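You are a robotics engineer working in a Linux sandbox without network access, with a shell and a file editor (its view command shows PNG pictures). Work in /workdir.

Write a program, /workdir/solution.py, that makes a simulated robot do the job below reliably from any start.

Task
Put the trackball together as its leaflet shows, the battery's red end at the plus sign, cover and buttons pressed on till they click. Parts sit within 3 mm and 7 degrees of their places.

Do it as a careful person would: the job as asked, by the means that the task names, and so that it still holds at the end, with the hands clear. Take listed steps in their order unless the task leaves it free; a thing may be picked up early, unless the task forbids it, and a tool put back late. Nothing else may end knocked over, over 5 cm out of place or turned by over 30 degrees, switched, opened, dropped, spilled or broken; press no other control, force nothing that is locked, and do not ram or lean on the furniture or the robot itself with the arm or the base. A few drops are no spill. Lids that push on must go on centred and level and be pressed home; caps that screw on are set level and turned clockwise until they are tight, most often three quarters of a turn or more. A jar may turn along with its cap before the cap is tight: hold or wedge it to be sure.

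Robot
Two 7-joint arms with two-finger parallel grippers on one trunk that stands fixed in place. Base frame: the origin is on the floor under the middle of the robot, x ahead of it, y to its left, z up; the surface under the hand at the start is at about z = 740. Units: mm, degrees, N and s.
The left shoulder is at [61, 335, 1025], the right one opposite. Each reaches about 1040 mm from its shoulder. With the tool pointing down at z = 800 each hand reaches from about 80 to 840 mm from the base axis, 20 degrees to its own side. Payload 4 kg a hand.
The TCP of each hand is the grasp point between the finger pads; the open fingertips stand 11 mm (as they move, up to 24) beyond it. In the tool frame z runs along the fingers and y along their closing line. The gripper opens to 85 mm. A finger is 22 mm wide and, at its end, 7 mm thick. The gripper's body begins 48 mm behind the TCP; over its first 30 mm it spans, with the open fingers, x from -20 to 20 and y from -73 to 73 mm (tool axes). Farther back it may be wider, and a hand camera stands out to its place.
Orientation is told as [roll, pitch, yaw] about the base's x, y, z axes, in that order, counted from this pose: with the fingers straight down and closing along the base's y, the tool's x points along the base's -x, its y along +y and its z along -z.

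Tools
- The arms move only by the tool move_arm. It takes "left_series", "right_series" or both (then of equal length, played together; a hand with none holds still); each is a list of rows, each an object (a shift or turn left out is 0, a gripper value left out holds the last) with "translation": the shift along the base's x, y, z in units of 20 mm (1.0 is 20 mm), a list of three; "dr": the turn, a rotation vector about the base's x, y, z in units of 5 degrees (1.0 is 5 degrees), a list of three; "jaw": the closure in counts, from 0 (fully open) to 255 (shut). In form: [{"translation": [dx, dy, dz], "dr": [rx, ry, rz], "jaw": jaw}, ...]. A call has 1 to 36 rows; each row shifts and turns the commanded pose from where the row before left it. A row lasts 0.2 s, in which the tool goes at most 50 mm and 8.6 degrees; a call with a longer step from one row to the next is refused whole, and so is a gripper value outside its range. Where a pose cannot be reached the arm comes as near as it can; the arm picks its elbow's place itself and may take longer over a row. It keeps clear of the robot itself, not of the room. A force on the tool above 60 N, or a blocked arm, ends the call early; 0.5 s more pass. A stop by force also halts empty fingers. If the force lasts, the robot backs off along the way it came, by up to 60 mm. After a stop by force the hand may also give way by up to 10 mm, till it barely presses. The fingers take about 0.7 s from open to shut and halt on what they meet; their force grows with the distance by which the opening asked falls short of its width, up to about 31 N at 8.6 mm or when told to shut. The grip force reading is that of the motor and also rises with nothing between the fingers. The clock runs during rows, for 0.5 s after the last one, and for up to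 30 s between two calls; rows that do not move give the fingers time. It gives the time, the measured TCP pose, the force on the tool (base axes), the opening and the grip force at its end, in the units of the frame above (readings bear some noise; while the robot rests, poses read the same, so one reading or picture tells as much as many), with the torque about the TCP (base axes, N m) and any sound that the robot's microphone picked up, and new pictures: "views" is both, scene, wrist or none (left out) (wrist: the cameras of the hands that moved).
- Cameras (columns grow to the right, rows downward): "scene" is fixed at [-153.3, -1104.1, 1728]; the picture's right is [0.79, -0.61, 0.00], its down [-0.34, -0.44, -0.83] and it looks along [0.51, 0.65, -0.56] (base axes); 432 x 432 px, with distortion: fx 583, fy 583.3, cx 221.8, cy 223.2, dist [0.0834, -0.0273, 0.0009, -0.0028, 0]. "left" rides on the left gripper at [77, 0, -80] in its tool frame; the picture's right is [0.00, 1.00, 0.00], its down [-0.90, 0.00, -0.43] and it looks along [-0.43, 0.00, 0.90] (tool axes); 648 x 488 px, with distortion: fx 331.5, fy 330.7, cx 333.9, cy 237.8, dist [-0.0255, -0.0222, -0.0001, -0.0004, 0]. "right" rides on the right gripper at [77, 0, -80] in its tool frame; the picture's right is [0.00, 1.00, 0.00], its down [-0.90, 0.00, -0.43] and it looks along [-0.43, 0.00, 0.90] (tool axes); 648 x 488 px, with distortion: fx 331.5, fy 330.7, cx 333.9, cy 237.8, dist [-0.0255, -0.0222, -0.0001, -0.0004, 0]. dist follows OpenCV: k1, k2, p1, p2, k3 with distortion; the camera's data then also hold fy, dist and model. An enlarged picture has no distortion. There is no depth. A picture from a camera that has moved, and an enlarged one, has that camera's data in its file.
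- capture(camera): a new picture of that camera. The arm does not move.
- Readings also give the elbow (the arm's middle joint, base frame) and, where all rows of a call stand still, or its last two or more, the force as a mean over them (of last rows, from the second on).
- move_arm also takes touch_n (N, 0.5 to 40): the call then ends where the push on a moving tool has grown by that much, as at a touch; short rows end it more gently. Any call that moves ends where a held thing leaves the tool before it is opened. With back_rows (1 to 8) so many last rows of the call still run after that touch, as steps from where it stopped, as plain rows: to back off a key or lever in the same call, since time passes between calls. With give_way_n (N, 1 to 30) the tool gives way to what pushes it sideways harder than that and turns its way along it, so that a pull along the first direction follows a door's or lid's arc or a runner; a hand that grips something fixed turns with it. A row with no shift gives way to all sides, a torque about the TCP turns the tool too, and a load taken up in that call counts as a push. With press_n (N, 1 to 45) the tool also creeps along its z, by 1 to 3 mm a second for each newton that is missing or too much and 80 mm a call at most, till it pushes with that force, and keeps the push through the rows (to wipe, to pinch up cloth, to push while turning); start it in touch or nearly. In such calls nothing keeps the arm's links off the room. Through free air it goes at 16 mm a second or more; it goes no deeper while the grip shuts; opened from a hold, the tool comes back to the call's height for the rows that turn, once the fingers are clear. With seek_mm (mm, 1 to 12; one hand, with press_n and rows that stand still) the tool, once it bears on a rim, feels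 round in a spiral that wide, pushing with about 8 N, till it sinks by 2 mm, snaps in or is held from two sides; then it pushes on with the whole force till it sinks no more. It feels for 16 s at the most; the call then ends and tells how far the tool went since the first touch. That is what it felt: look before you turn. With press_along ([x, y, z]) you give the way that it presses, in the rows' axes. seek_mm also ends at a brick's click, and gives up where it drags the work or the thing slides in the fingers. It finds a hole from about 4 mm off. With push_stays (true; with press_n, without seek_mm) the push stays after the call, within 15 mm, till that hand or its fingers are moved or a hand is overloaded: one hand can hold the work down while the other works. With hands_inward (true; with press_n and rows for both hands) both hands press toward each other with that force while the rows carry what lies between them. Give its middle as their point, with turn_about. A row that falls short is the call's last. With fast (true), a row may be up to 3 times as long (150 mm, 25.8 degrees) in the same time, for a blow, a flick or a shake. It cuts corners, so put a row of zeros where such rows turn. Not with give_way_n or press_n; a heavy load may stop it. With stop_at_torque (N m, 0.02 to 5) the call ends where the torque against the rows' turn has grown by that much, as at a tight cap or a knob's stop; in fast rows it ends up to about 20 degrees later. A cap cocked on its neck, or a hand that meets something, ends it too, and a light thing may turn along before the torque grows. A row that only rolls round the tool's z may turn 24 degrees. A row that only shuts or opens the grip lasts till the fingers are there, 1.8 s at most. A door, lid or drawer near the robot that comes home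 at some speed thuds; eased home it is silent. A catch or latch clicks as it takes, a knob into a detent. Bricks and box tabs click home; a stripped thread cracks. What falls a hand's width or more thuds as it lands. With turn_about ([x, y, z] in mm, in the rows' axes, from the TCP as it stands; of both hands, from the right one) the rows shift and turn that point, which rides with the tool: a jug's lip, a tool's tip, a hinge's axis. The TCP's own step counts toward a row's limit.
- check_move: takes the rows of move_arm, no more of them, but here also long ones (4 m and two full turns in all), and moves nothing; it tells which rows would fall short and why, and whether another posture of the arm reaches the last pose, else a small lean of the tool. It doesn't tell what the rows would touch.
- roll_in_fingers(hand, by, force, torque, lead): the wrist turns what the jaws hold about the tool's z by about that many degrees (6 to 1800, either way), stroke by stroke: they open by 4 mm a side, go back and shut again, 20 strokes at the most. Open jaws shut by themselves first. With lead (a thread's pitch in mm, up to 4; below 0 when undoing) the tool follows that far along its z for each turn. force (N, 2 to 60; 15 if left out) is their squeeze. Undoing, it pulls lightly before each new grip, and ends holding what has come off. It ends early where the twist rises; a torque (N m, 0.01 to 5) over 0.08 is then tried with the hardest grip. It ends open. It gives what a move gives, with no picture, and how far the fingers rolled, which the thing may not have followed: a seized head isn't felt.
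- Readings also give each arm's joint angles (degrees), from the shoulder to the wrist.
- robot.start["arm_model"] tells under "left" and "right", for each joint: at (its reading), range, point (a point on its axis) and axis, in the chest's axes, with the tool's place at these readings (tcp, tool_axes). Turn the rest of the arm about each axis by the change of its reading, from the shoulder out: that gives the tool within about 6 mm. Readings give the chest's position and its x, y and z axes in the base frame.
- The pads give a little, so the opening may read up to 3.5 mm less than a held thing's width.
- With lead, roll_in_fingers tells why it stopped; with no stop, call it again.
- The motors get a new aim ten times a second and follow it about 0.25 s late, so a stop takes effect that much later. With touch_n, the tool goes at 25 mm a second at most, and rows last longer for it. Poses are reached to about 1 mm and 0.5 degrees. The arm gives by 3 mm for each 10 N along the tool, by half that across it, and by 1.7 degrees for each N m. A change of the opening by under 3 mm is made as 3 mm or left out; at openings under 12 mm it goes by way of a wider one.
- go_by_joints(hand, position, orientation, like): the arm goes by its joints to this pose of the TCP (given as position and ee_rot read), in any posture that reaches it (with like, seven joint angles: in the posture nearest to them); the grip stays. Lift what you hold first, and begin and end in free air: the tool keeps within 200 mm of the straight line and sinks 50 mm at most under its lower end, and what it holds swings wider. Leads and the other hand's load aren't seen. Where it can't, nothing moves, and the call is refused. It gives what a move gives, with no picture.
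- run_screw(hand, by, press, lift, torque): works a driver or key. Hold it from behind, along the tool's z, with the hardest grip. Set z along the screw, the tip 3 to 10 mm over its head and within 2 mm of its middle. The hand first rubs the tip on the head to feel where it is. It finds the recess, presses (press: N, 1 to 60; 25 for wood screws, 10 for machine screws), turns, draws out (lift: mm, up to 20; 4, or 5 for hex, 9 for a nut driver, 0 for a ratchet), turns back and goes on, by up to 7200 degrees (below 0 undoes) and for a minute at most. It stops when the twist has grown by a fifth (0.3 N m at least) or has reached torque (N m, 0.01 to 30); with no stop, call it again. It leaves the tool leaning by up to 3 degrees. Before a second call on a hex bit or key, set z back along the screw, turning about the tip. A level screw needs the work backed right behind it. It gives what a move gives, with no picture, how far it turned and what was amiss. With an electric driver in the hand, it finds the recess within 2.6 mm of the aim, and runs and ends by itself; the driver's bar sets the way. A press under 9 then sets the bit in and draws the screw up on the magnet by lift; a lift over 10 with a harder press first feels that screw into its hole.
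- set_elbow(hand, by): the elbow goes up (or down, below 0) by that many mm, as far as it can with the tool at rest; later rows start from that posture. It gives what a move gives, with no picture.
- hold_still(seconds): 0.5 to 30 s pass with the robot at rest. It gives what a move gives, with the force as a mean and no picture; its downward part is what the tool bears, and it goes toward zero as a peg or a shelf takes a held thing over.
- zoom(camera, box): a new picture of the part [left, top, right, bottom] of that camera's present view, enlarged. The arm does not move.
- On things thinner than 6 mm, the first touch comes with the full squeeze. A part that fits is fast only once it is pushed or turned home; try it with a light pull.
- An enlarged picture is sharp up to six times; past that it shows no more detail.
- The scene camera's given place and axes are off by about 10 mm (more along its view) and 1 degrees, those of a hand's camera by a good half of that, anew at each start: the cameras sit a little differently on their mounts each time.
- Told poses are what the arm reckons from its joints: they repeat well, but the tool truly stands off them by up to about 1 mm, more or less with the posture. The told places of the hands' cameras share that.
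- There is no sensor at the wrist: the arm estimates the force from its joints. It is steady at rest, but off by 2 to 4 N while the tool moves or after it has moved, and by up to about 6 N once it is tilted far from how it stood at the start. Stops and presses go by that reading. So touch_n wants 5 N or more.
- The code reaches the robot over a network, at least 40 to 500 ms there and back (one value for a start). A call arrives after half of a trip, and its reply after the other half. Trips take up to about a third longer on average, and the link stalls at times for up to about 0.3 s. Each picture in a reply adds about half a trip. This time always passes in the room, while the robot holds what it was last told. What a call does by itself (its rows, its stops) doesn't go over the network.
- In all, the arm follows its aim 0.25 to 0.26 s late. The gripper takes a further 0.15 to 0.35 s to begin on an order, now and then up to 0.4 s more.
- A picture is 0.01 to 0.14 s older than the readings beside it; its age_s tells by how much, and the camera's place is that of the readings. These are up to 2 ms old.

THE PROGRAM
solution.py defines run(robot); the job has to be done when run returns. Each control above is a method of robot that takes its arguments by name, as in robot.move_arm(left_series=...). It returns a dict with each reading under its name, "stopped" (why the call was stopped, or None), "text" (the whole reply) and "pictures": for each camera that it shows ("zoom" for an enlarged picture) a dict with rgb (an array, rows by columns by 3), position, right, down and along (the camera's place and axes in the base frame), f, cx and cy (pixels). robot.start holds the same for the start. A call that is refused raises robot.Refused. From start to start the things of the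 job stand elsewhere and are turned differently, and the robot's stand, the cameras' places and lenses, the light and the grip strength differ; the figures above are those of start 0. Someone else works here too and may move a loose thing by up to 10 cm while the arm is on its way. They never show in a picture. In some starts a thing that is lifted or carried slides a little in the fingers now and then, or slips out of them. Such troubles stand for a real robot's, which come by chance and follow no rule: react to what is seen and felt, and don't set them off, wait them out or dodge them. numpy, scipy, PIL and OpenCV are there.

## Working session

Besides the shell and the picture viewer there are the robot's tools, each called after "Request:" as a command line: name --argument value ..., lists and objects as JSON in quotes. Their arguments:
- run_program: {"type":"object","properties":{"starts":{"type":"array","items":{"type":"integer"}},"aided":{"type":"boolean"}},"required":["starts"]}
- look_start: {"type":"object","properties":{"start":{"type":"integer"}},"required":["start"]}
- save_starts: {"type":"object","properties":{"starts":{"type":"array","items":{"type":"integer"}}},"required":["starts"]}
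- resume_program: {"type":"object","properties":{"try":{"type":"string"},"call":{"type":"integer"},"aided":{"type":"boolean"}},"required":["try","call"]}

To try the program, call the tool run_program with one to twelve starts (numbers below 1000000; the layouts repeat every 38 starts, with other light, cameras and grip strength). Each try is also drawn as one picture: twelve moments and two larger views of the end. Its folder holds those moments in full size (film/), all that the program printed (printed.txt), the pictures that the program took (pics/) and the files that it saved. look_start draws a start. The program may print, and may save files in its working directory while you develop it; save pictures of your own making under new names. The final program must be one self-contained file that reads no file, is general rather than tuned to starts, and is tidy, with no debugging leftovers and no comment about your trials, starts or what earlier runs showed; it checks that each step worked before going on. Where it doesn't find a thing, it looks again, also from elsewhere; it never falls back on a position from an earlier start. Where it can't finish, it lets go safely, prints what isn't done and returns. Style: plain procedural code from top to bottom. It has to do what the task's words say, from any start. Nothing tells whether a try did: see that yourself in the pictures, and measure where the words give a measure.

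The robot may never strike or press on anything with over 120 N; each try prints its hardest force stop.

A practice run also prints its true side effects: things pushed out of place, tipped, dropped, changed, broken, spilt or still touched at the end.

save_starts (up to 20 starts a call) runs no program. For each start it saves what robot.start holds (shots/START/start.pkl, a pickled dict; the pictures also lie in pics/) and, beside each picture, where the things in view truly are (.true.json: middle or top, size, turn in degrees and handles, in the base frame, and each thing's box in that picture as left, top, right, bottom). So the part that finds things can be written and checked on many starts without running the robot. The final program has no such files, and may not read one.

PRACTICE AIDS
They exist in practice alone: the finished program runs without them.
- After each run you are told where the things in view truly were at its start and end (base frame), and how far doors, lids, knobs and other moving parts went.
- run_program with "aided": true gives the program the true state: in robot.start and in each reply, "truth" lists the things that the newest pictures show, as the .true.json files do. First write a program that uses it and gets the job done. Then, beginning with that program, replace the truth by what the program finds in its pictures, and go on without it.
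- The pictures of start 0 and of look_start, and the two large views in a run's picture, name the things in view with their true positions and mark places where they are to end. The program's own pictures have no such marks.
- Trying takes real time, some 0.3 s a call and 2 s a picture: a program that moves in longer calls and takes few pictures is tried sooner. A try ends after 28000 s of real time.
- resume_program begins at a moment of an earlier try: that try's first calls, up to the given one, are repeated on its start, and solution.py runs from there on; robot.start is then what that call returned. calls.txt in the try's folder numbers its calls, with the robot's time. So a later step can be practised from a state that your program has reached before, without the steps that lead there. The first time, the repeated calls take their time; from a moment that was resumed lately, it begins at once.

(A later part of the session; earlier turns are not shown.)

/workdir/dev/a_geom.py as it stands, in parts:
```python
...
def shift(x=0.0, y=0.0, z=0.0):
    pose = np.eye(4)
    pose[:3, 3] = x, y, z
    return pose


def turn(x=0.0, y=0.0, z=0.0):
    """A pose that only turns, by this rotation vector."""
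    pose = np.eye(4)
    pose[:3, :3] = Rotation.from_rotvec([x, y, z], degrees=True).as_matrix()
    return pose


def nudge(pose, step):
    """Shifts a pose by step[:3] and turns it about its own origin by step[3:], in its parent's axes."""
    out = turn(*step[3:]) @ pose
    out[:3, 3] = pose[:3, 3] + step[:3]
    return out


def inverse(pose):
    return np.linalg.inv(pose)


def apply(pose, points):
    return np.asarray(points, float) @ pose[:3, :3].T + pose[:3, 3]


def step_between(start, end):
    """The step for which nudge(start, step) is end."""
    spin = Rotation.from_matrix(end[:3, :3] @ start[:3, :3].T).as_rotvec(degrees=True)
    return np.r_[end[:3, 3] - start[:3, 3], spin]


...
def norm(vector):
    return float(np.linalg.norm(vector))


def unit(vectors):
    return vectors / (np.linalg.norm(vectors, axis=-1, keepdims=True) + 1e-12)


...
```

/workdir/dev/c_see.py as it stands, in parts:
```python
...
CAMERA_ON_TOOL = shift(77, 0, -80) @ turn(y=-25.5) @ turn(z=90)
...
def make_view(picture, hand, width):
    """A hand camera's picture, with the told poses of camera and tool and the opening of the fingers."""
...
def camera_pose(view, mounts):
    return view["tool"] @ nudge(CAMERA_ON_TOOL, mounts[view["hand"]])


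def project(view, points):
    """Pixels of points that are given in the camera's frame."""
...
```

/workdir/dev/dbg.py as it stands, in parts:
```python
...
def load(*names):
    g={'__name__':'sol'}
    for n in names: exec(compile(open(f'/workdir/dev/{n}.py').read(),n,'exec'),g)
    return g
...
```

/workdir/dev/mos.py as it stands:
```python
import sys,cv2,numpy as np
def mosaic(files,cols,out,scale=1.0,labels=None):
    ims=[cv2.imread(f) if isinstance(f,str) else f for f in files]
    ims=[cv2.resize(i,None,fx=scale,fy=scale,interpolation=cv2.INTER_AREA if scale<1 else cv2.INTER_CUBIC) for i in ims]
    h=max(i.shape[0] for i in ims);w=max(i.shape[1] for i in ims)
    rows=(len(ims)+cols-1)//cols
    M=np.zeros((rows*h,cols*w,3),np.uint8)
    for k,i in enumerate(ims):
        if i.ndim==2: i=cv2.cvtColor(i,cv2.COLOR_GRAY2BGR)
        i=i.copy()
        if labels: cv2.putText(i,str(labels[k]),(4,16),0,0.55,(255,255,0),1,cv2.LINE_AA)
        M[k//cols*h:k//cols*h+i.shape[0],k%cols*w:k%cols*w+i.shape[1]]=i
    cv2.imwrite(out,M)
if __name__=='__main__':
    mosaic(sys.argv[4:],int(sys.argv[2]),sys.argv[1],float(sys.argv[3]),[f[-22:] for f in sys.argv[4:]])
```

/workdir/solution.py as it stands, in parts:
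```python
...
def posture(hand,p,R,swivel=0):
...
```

```bash
cd /workdir
cat > dev/d_move.py <<'E'
# ---------------------------------------------------------------------------
# Moving the arms
# ---------------------------------------------------------------------------

SIDE = {"left": 1, "right": -1}
DOWN = turn(y=180)


def tool_at(x, y, z, yaw=0.0, pitch=0.0, roll=0.0):
    return shift(x, y, z) @ turn(z=yaw) @ turn(y=pitch) @ turn(x=roll) @ DOWN


def angles_of(tool):
    """Yaw, pitch and roll of a tool pose."""
    return Rotation.from_matrix((tool @ DOWN)[:3, :3]).as_euler("ZYX", degrees=True)


def raised(pose, by):
    return shift(z=by) @ pose


def wrapped(angle):
    return (angle + 180) % 360 - 180


def postures(hand, tools):
    """Joint angles for a stack of tool poses with the elbow up, and the wrist's distance from the shoulder."""
    side = SIDE[hand]
    span = tools[:, :3, 3] - 309.5 * tools[:, :3, 2] - [60, 330 * side, 1025]
    stretch = np.linalg.norm(span, axis=1, keepdims=True)
    line = span / stretch
    forward = np.minimum((421 ** 2 - 314.5 ** 2 + stretch ** 2) / (2 * stretch), 420.9)
    elbow = forward * line + np.sqrt(421 ** 2 - forward ** 2) * unit([0, 0, 1] - line * line[:, 2:])
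    upper, lower, pointing = unit(elbow), unit(span - elbow), tools[:, :3, 2]
    elbow_axis, wrist_axis = unit(np.cross([0, 0, 1], line)), unit(np.cross(lower, pointing))

    def angle(a, b, axis):
        return np.degrees(np.arctan2((np.cross(a, b) * axis).sum(axis=1), (a * b).sum(axis=1)))

    joints = np.c_[-side * np.degrees(np.arctan2(line[:, 1], line[:, 0])), np.degrees(np.arccos(upper[:, 2])),
                   np.zeros(len(tools)), angle(upper, lower, elbow_axis), side * angle(elbow_axis, wrist_axis, lower),
                   angle(lower, pointing, wrist_axis), side * angle(wrist_axis, -tools[:, :3, 1], pointing)]
    return joints, stretch[:, 0]


def strain(hand, tools):
    """How near each tool pose is to the arm's limits: 0 is at ease, over 1 is out of reach."""
    joints, stretch = postures(hand, np.asarray(tools))
    return np.max([np.zeros(len(joints)), (stretch - 700) / 30, (abs(joints[:, 6]) - 150) / 20,
                   (joints[:, 5] - 100) / 13, (30 - joints[:, 5]) / 16, (joints[:, 3] - 125) / 15,
                   (abs(joints[:, 4]) - 120) / 40], axis=0)


def path_between(start, end, laps=0, stride=40.0):
    """Tool poses on the straight way between two, with this many extra turns about the upright."""
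    first, last = np.r_[start[:3, 3], angles_of(start)], np.r_[end[:3, 3], angles_of(end)]
    change = last - first
    change[3] = wrapped(change[3]) + 360 * laps
    count = max(1, math.ceil(max(norm(change[:3]) / stride, abs(change[3:]).sum() / 8.0)))
    return [tool_at(*(first + change * (k + 1) / count)) for k in range(count)]


def way_round(hand, start, end, last_joint, stride=40.0):
    """The path between two tool poses on which the last joint stays in its range."""
    options = []
    for laps in (0, 1, -1):
        path = path_between(start, end, laps, stride)
        roll = np.unwrap(np.r_[last_joint, postures(hand, np.array(path))[0][:, 6]], period=360)
        options.append((max(abs(roll[-1]) - 176, 0), len(path), laps, path))
    return min(options, key=lambda option: option[:3])[3]


def command(job, name, **arguments):
    """Calls one of the robot's controls and keeps its readings."""
    reply = getattr(job["robot"], name)(**arguments)
    job["readings"].update({key: value for key, value in reply.items() if key != "pictures"})
    return reply


def read_tool(job, hand):
    roll, pitch, yaw = job["readings"][hand + "_ee_rot"]
    return tool_at(*job["readings"][hand + "_position"], yaw, pitch, roll)


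def tool_pose(job, hand):
    """Where the tool is, in the frame in which its camera's last picture was told."""
    return nudge(read_tool(job, hand), job["offsets"][hand])


def opening(job, hand):
    return float(job["readings"][hand + "_grip_width"])


def jaw_counts(width):
    return int(round(np.interp(width, [0, 8.8, 18.4, 31.2, 45.1, 58.3, 72.5, 85.2], [255, 230, 200, 160, 120, 80, 40, 0])))


def follow(job, hand, path, width=None, **options):
    """Takes the tool through a list of poses. Gives the last reply; its "stopped" tells of an early end."""
    rows = []
    for start, end in zip([tool_pose(job, hand)] + path, path):
        step = step_between(start, end)
        rows.append({"translation": (step[:3] / 20).tolist(), "dr": (step[3:] / 5).tolist()})
        if width is not None:
            rows[-1]["jaw"] = jaw_counts(width)
    for first in range(0, len(rows), 36):
        reply = command(job, "move_arm", **{hand + "_series": rows[first:first + 36]}, **options)
        if reply["stopped"]:
            break
    return reply


def move_to(job, hand, tool, stride=25.0, width=None, **options):
    return follow(job, hand, path_between(tool_pose(job, hand), tool, 0, stride), width, **options)


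def set_fingers(job, hand, width):
    return command(job, "move_arm", **{hand + "_series": [{"jaw": jaw_counts(width)}, {}]})


def look(job, hand, target=None, radius=60.0):
    """A picture from a hand's camera: all of its view, or enlarged around a point."""
    if target is None:
        picture = command(job, "capture", camera=hand)["pictures"][hand]
    else:
        whole = make_view(job["robot"].start["pictures"][hand], hand, 0.0)
        whole["tool"] = tool_pose(job, hand)
        local = apply(inverse(camera_pose(whole, job["mounts"])), target)
        size = np.array(whole["rgb"].shape[1::-1], float)
        half = size * np.clip(radius * whole["focal"][0] / max(local[2], 50) / size[1], 0.1, 0.5)
        middle = np.clip(project(whole, local), half, size - half)
        window = [int(edge) for edge in np.r_[middle - half, middle + half]]
        picture = command(job, "zoom", camera=hand, box=window)["pictures"]["zoom"]
    view = make_view(picture, hand, opening(job, hand))
    job["offsets"][hand] = step_between(read_tool(job, hand), view["tool"])
    return view


def aimed_at(target, distance, yaw, pitch):
    """The tool pose from which the camera looks straight at a point."""
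    tool = tool_at(0, 0, 0, yaw, pitch)
    camera = tool @ CAMERA_ON_TOOL
    return shift(*(target - distance * camera[:3, 2] - camera[:3, 3])) @ tool


E
cat > dev/e5.py <<'E'
import pickle
def run(robot):
    job={'robot':robot,'readings':dict(robot.start),'offsets':{h:np.zeros(6) for h in SIDE},'mounts':{h:np.zeros(6) for h in SIDE}}
    truth={};LOG=[]
    def tr():
        for t in job['readings'].get('truth',[]): truth[(t['name'],tuple(t['centre']))]=t
    def keep(v,tag): v['tag']=tag;v['joints']=job['readings'][v['hand']+'_joint angles'];v['read']=read_tool(job,v['hand']);LOG.append(v);tr()
    def travel(h,T):
        r=follow(job,h,way_round(h,tool_pose(job,h),T,job['readings'][h+'_joint angles'][6]))
        e=step_between(tool_pose(job,h),T)
        if r['stopped'] or norm(e)>5: print('MISS',h,r['stopped'],e.round(1),job['readings'][h+'_joint angles'])
    def park(h): return tool_at(380,470*SIDE[h],1050,55*SIDE[h])
    for h in SIDE: keep(make_view(robot.start['pictures'][h],h,85.2),'start')
    for h in SIDE:
        T=park(h);yaw,pitch,roll=angles_of(T)
        try: command(job,'go_by_joints',hand=h,position=T[:3,3].tolist(),orientation=[roll,pitch,yaw],like=postures(h,T[None])[0][0].tolist())
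        except robot.Refused as x: print('refused',h,x,job['readings'][h+'_joint angles'])
    for h,s in SIDE.items():
        for x,y,z,yaw,pitch in [(540,300,990,25,10),(590,130,960,10,8),(520,-40,980,0,3)]:
            travel(h,tool_at(x,y*s,z,yaw*s,pitch));keep(look(job,h),'survey')
        B=np.array([t for t in truth.values() if t['name']=='trackball base'][0]['centre'])
        phi=math.degrees(math.atan2(B[1]-330*s,B[0]-60))
        for yaw in (30,90,150,210):
            for pitch in (0,-10,10,-20,20,-30):
                T=aimed_at(B,215,phi+yaw*s,pitch)
                if strain(h,[T])[0]<0.9: break
            else: continue
            travel(h,T);keep(look(job,h),'base')
        travel(h,raised(tool_pose(job,h),60));travel(h,park(h))
    for v in LOG: v['rgb']=cv2.imencode('.png',v['rgb'])[1]
    pickle.dump((LOG,list(truth.values())),open('log.pkl','wb'))
E
cat dev/a_geom.py dev/c_see.py dev/d_move.py dev/e5.py > solution.py; df -h /workdir | tail -1
```

```text
/dev/vda        252G  1.6G   80G   2% /
```

Request:
run_program --starts '[0,13]' --aided true

```text
start 0: the program ran to its end; ended at 65 s after 32 calls; force stops 0; side effects: none; picture: runs/009_start0/film.png
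truly, at the start (base frame, mm): trackball base middle [655.0, -89.0, 754.0], turned -86.0 degrees; sensor board middle [579.0, 111.0, 745.0], turned -96.0 degrees; blue battery middle [737.0, 30.0, 751.0], turned -95.0 degrees; bearing cup middle [655.0, 107.0, 748.0], turned -82.0 degrees; trackball ball middle [725.0, -242.0, 766.0], turned -92.0 degrees; palm cover middle [538.0, -265.0, 752.0], turned -86.0 degrees; click button middle [661.0, -213.0, 758.0], turned -90.0 degrees; click button middle [596.0, -230.0, 751.0], turned 5.0 degrees; red spring box middle [501.0, -435.0, 758.0], turned -85.0 degrees; green damper box middle [596.0, -435.0, 758.0], turned -93.0 degrees; yellow switch box middle [406.0, -435.0, 758.0], turned -98.0 degrees; purple cable box middle [491.0, -545.0, 758.0], turned -96.0 degrees; button holder middle [661.0, -235.0, 747.0], turned -90.0 degrees; wax tin middle [601.0, 205.0, 758.0], turned -90.0 degrees; orange stabiliser box middle [586.0, -545.0, 758.0], turned -87.0 degrees; teal keycap box middle [396.0, -545.0, 758.0], turned -86.0 degrees
truly, at the end (base frame, mm): trackball base middle [655.0, -89.0, 754.0], turned -86.0 degrees; sensor board middle [579.0, 111.0, 745.0], turned -96.0 degrees; blue battery middle [737.0, 30.0, 751.0], turned -95.0 degrees; bearing cup middle [655.0, 107.0, 748.0], turned -82.0 degrees; trackball ball middle [725.0, -242.0, 766.0], turned -92.0 degrees; palm cover middle [538.0, -265.0, 752.0], turned -86.0 degrees; click button middle [661.0, -213.0, 758.0], turned -90.0 degrees; click button middle [596.0, -230.0, 751.0], turned 5.0 degrees; yellow switch box middle [406.0, -435.0, 758.0], turned -98.0 degrees; teal keycap box middle [396.0, -545.0, 758.0], turned -86.0 degrees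; red spring box middle [501.0, -435.0, 758.0], turned -85.0 degrees; purple cable box middle [491.0, -545.0, 758.0], turned -96.0 degrees; orange stabiliser box middle [586.0, -545.0, 758.0], turned -87.0 degrees; polish bottle middle [601.0, 345.0, 793.0], turned -90.0 degrees; green damper box middle [596.0, -435.0, 758.0], turned -93.0 degrees; brown carton left bottom flap middle [391.0, -725.0, 748.0], turned to 0.0 degrees (shut 90.0, open 0.0)
truly, parts that move: brown carton left bottom flap turns from 90 (shut) to 0 (open) degrees: 0 at the start, 0 to 0 on the way, 0 at the end

start 13: the program ran to its end; ended at 53 s after 32 calls; force stops 0; side effects: none; picture: runs/009_start13/film.png
truly, at the start (base frame, mm): trackball base middle [703.0, 41.0, 754.0], turned 2.0 degrees; sensor board middle [599.0, 266.0, 745.0], turned 42.0 degrees; blue battery middle [683.0, 178.0, 747.0], turned 168.0 degrees; bearing cup middle [576.0, 139.0, 748.0], turned -86.0 degrees; trackball ball middle [728.0, -108.0, 766.0], turned -96.0 degrees; palm cover middle [577.0, -147.0, 752.0], turned -139.0 degrees; click button middle [580.0, -3.0, 751.0], turned 168.0 degrees; click button middle [643.0, -73.0, 757.0], turned 76.0 degrees; red spring box middle [501.0, -285.0, 758.0], turned -85.0 degrees; green damper box middle [596.0, -285.0, 758.0], turned -93.0 degrees; yellow switch box middle [406.0, -285.0, 758.0], turned -98.0 degrees; wax tin middle [601.0, 355.0, 758.0], turned -90.0 degrees; purple cable box middle [491.0, -395.0, 758.0], turned -96.0 degrees; orange stabiliser box middle [586.0, -395.0, 758.0], turned -87.0 degrees; card cradle middle [741.0, 200.0, 744.0], turned -90.0 degrees; oil bottle middle [601.0, 428.0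, 778.0], turned -90.0 degrees
truly, at the end (base frame, mm): trackball base middle [703.0, 41.0, 754.0], turned 2.0 degrees; sensor board middle [599.0, 266.0, 745.0], turned 42.0 degrees; blue battery middle [683.0, 178.0, 747.0], turned 168.0 degrees; bearing cup middle [576.0, 139.0, 748.0], turned -86.0 degrees; trackball ball middle [728.0, -108.0, 766.0], turned -96.0 degrees; palm cover middle [577.0, -147.0, 752.0], turned -139.0 degrees; click button middle [580.0, -3.0, 751.0], turned 168.0 degrees; click button middle [643.0, -73.0, 757.0], turned 76.0 degrees; teal keycap box middle [396.0, -395.0, 758.0], turned -86.0 degrees; brown carton left bottom flap middle [391.0, -575.0, 748.0], turned to 0.0 degrees (shut 90.0, open 0.0); purple cable box middle [491.0, -395.0, 758.0], turned -96.0 degrees; brown carton left wall middle [476.0, -575.0, 748.0], turned to 2.0 degrees (shut 90.0, open 0.0); brown carton front bottom flap middle [387.0, -610.0, 742.0], turned to 0.0 degrees (shut 90.0, open 0.0); yellow switch box middle [406.0, -285.0, 758.0], turned -98.0 degrees; brown carton middle [476.0, -610.0, 742.0], turned -90.0 degrees; oil bottle middle [601.0, 428.0, 778.0], turned -90.0 degrees
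truly, parts that move: brown carton left bottom flap turns from 90 (shut) to 0 (open) degrees: 0 at the start, 0 to 0 on the way, 0 at the end; brown carton left wall turns from 90 (shut) to 0 (open) degrees: 2 at the start, 2 to 2 on the way, 2 at the end; brown carton front bottom flap turns from 90 (shut) to 0 (open) degrees: 0 at the start, 0 to 0 on the way, 0 at the end
MISS right None [ 18.6  -1.    1.9  10.9   0.4 -60. ] [30.8, 77.3, 6.5, 1.7, -6.1, 100.5, 89.5]
```

```bash
cd /workdir/dev; cat >> dbg.py <<'E'
def loadlog(path):
    L,T=pickle.load(open(path,'rb'))
    for v in L: v['rgb']=cv2.imdecode(v['rgb'],1)
    return L,T
E
python3 -c "
from dbg import *
L,T=loadlog('../runs/009_start13/log.pkl')
mosaic([v['rgb'][...,::-1] for v in L[2:14]],4,'/tmp/m.png',0.66)
"
```

```text
(no output)
```

View /tmp/m.png

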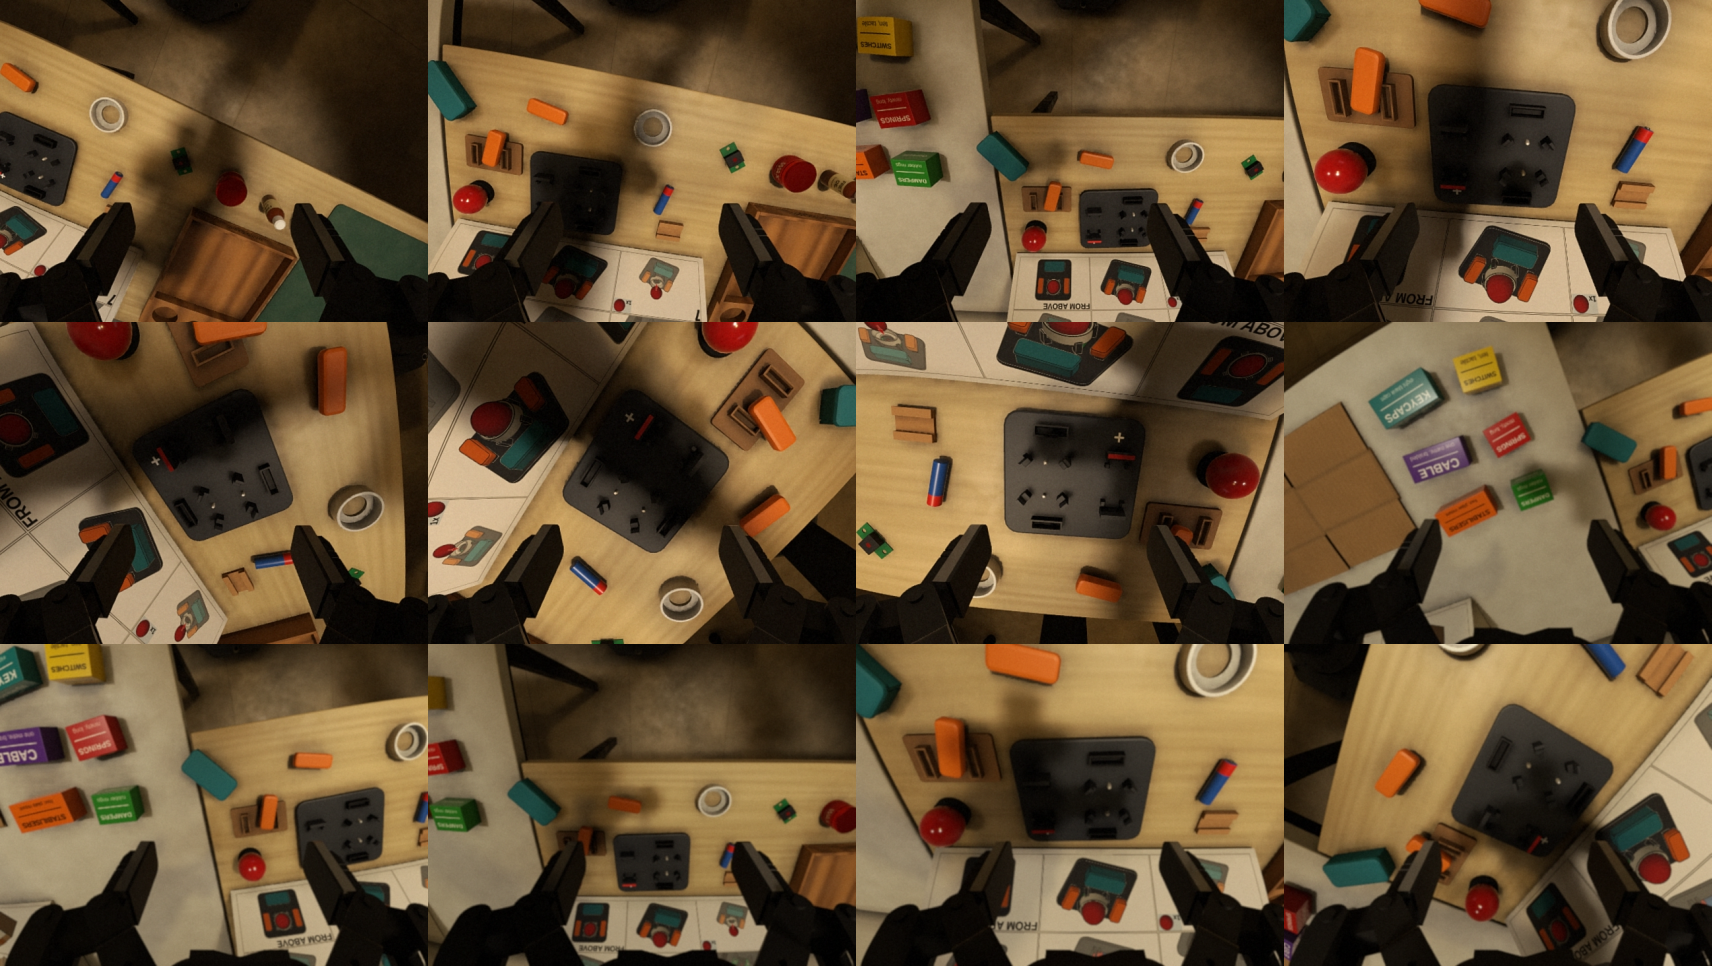

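```bash
cd /workdir; python3 - <<'E'
s=open('dev/d_move.py').read()
s=s.replace('''    return min(options, key=lambda option: option[:3])[3]
''','''    path = min(options, key=lambda option: option[:3])[3]
    for tool in path[:-1]:
        span = tool[:3, 3] - 309.5 * tool[:3, 2] - [60, 330 * SIDE[hand], 1025]
        tool[:2, 3] -= unit(span[:2]) * max(0.0, norm(span[:2]) - math.sqrt(max(728 ** 2 - span[2] ** 2, 0)))
    return path
''')
open('dev/d_move.py','w').write(s)
s=open('dev/e5.py').read()
s=s.replace('[(540,300,990,25,10),(590,130,960,10,8),(520,-40,980,0,3)]','[(580,300,990,25,8),(620,130,960,10,6),(560,-40,980,0,3)]')
s=s.replace("T,job['readings'][h+'_joint angles'][6]))","T,job['readings'][h+'_joint angles'][6],35))")
open('dev/e5.py','w').write(s)
E
cat dev/a_geom.py dev/c_see.py dev/d_move.py dev/e5.py > solution.py
```

```text
(no output)
```

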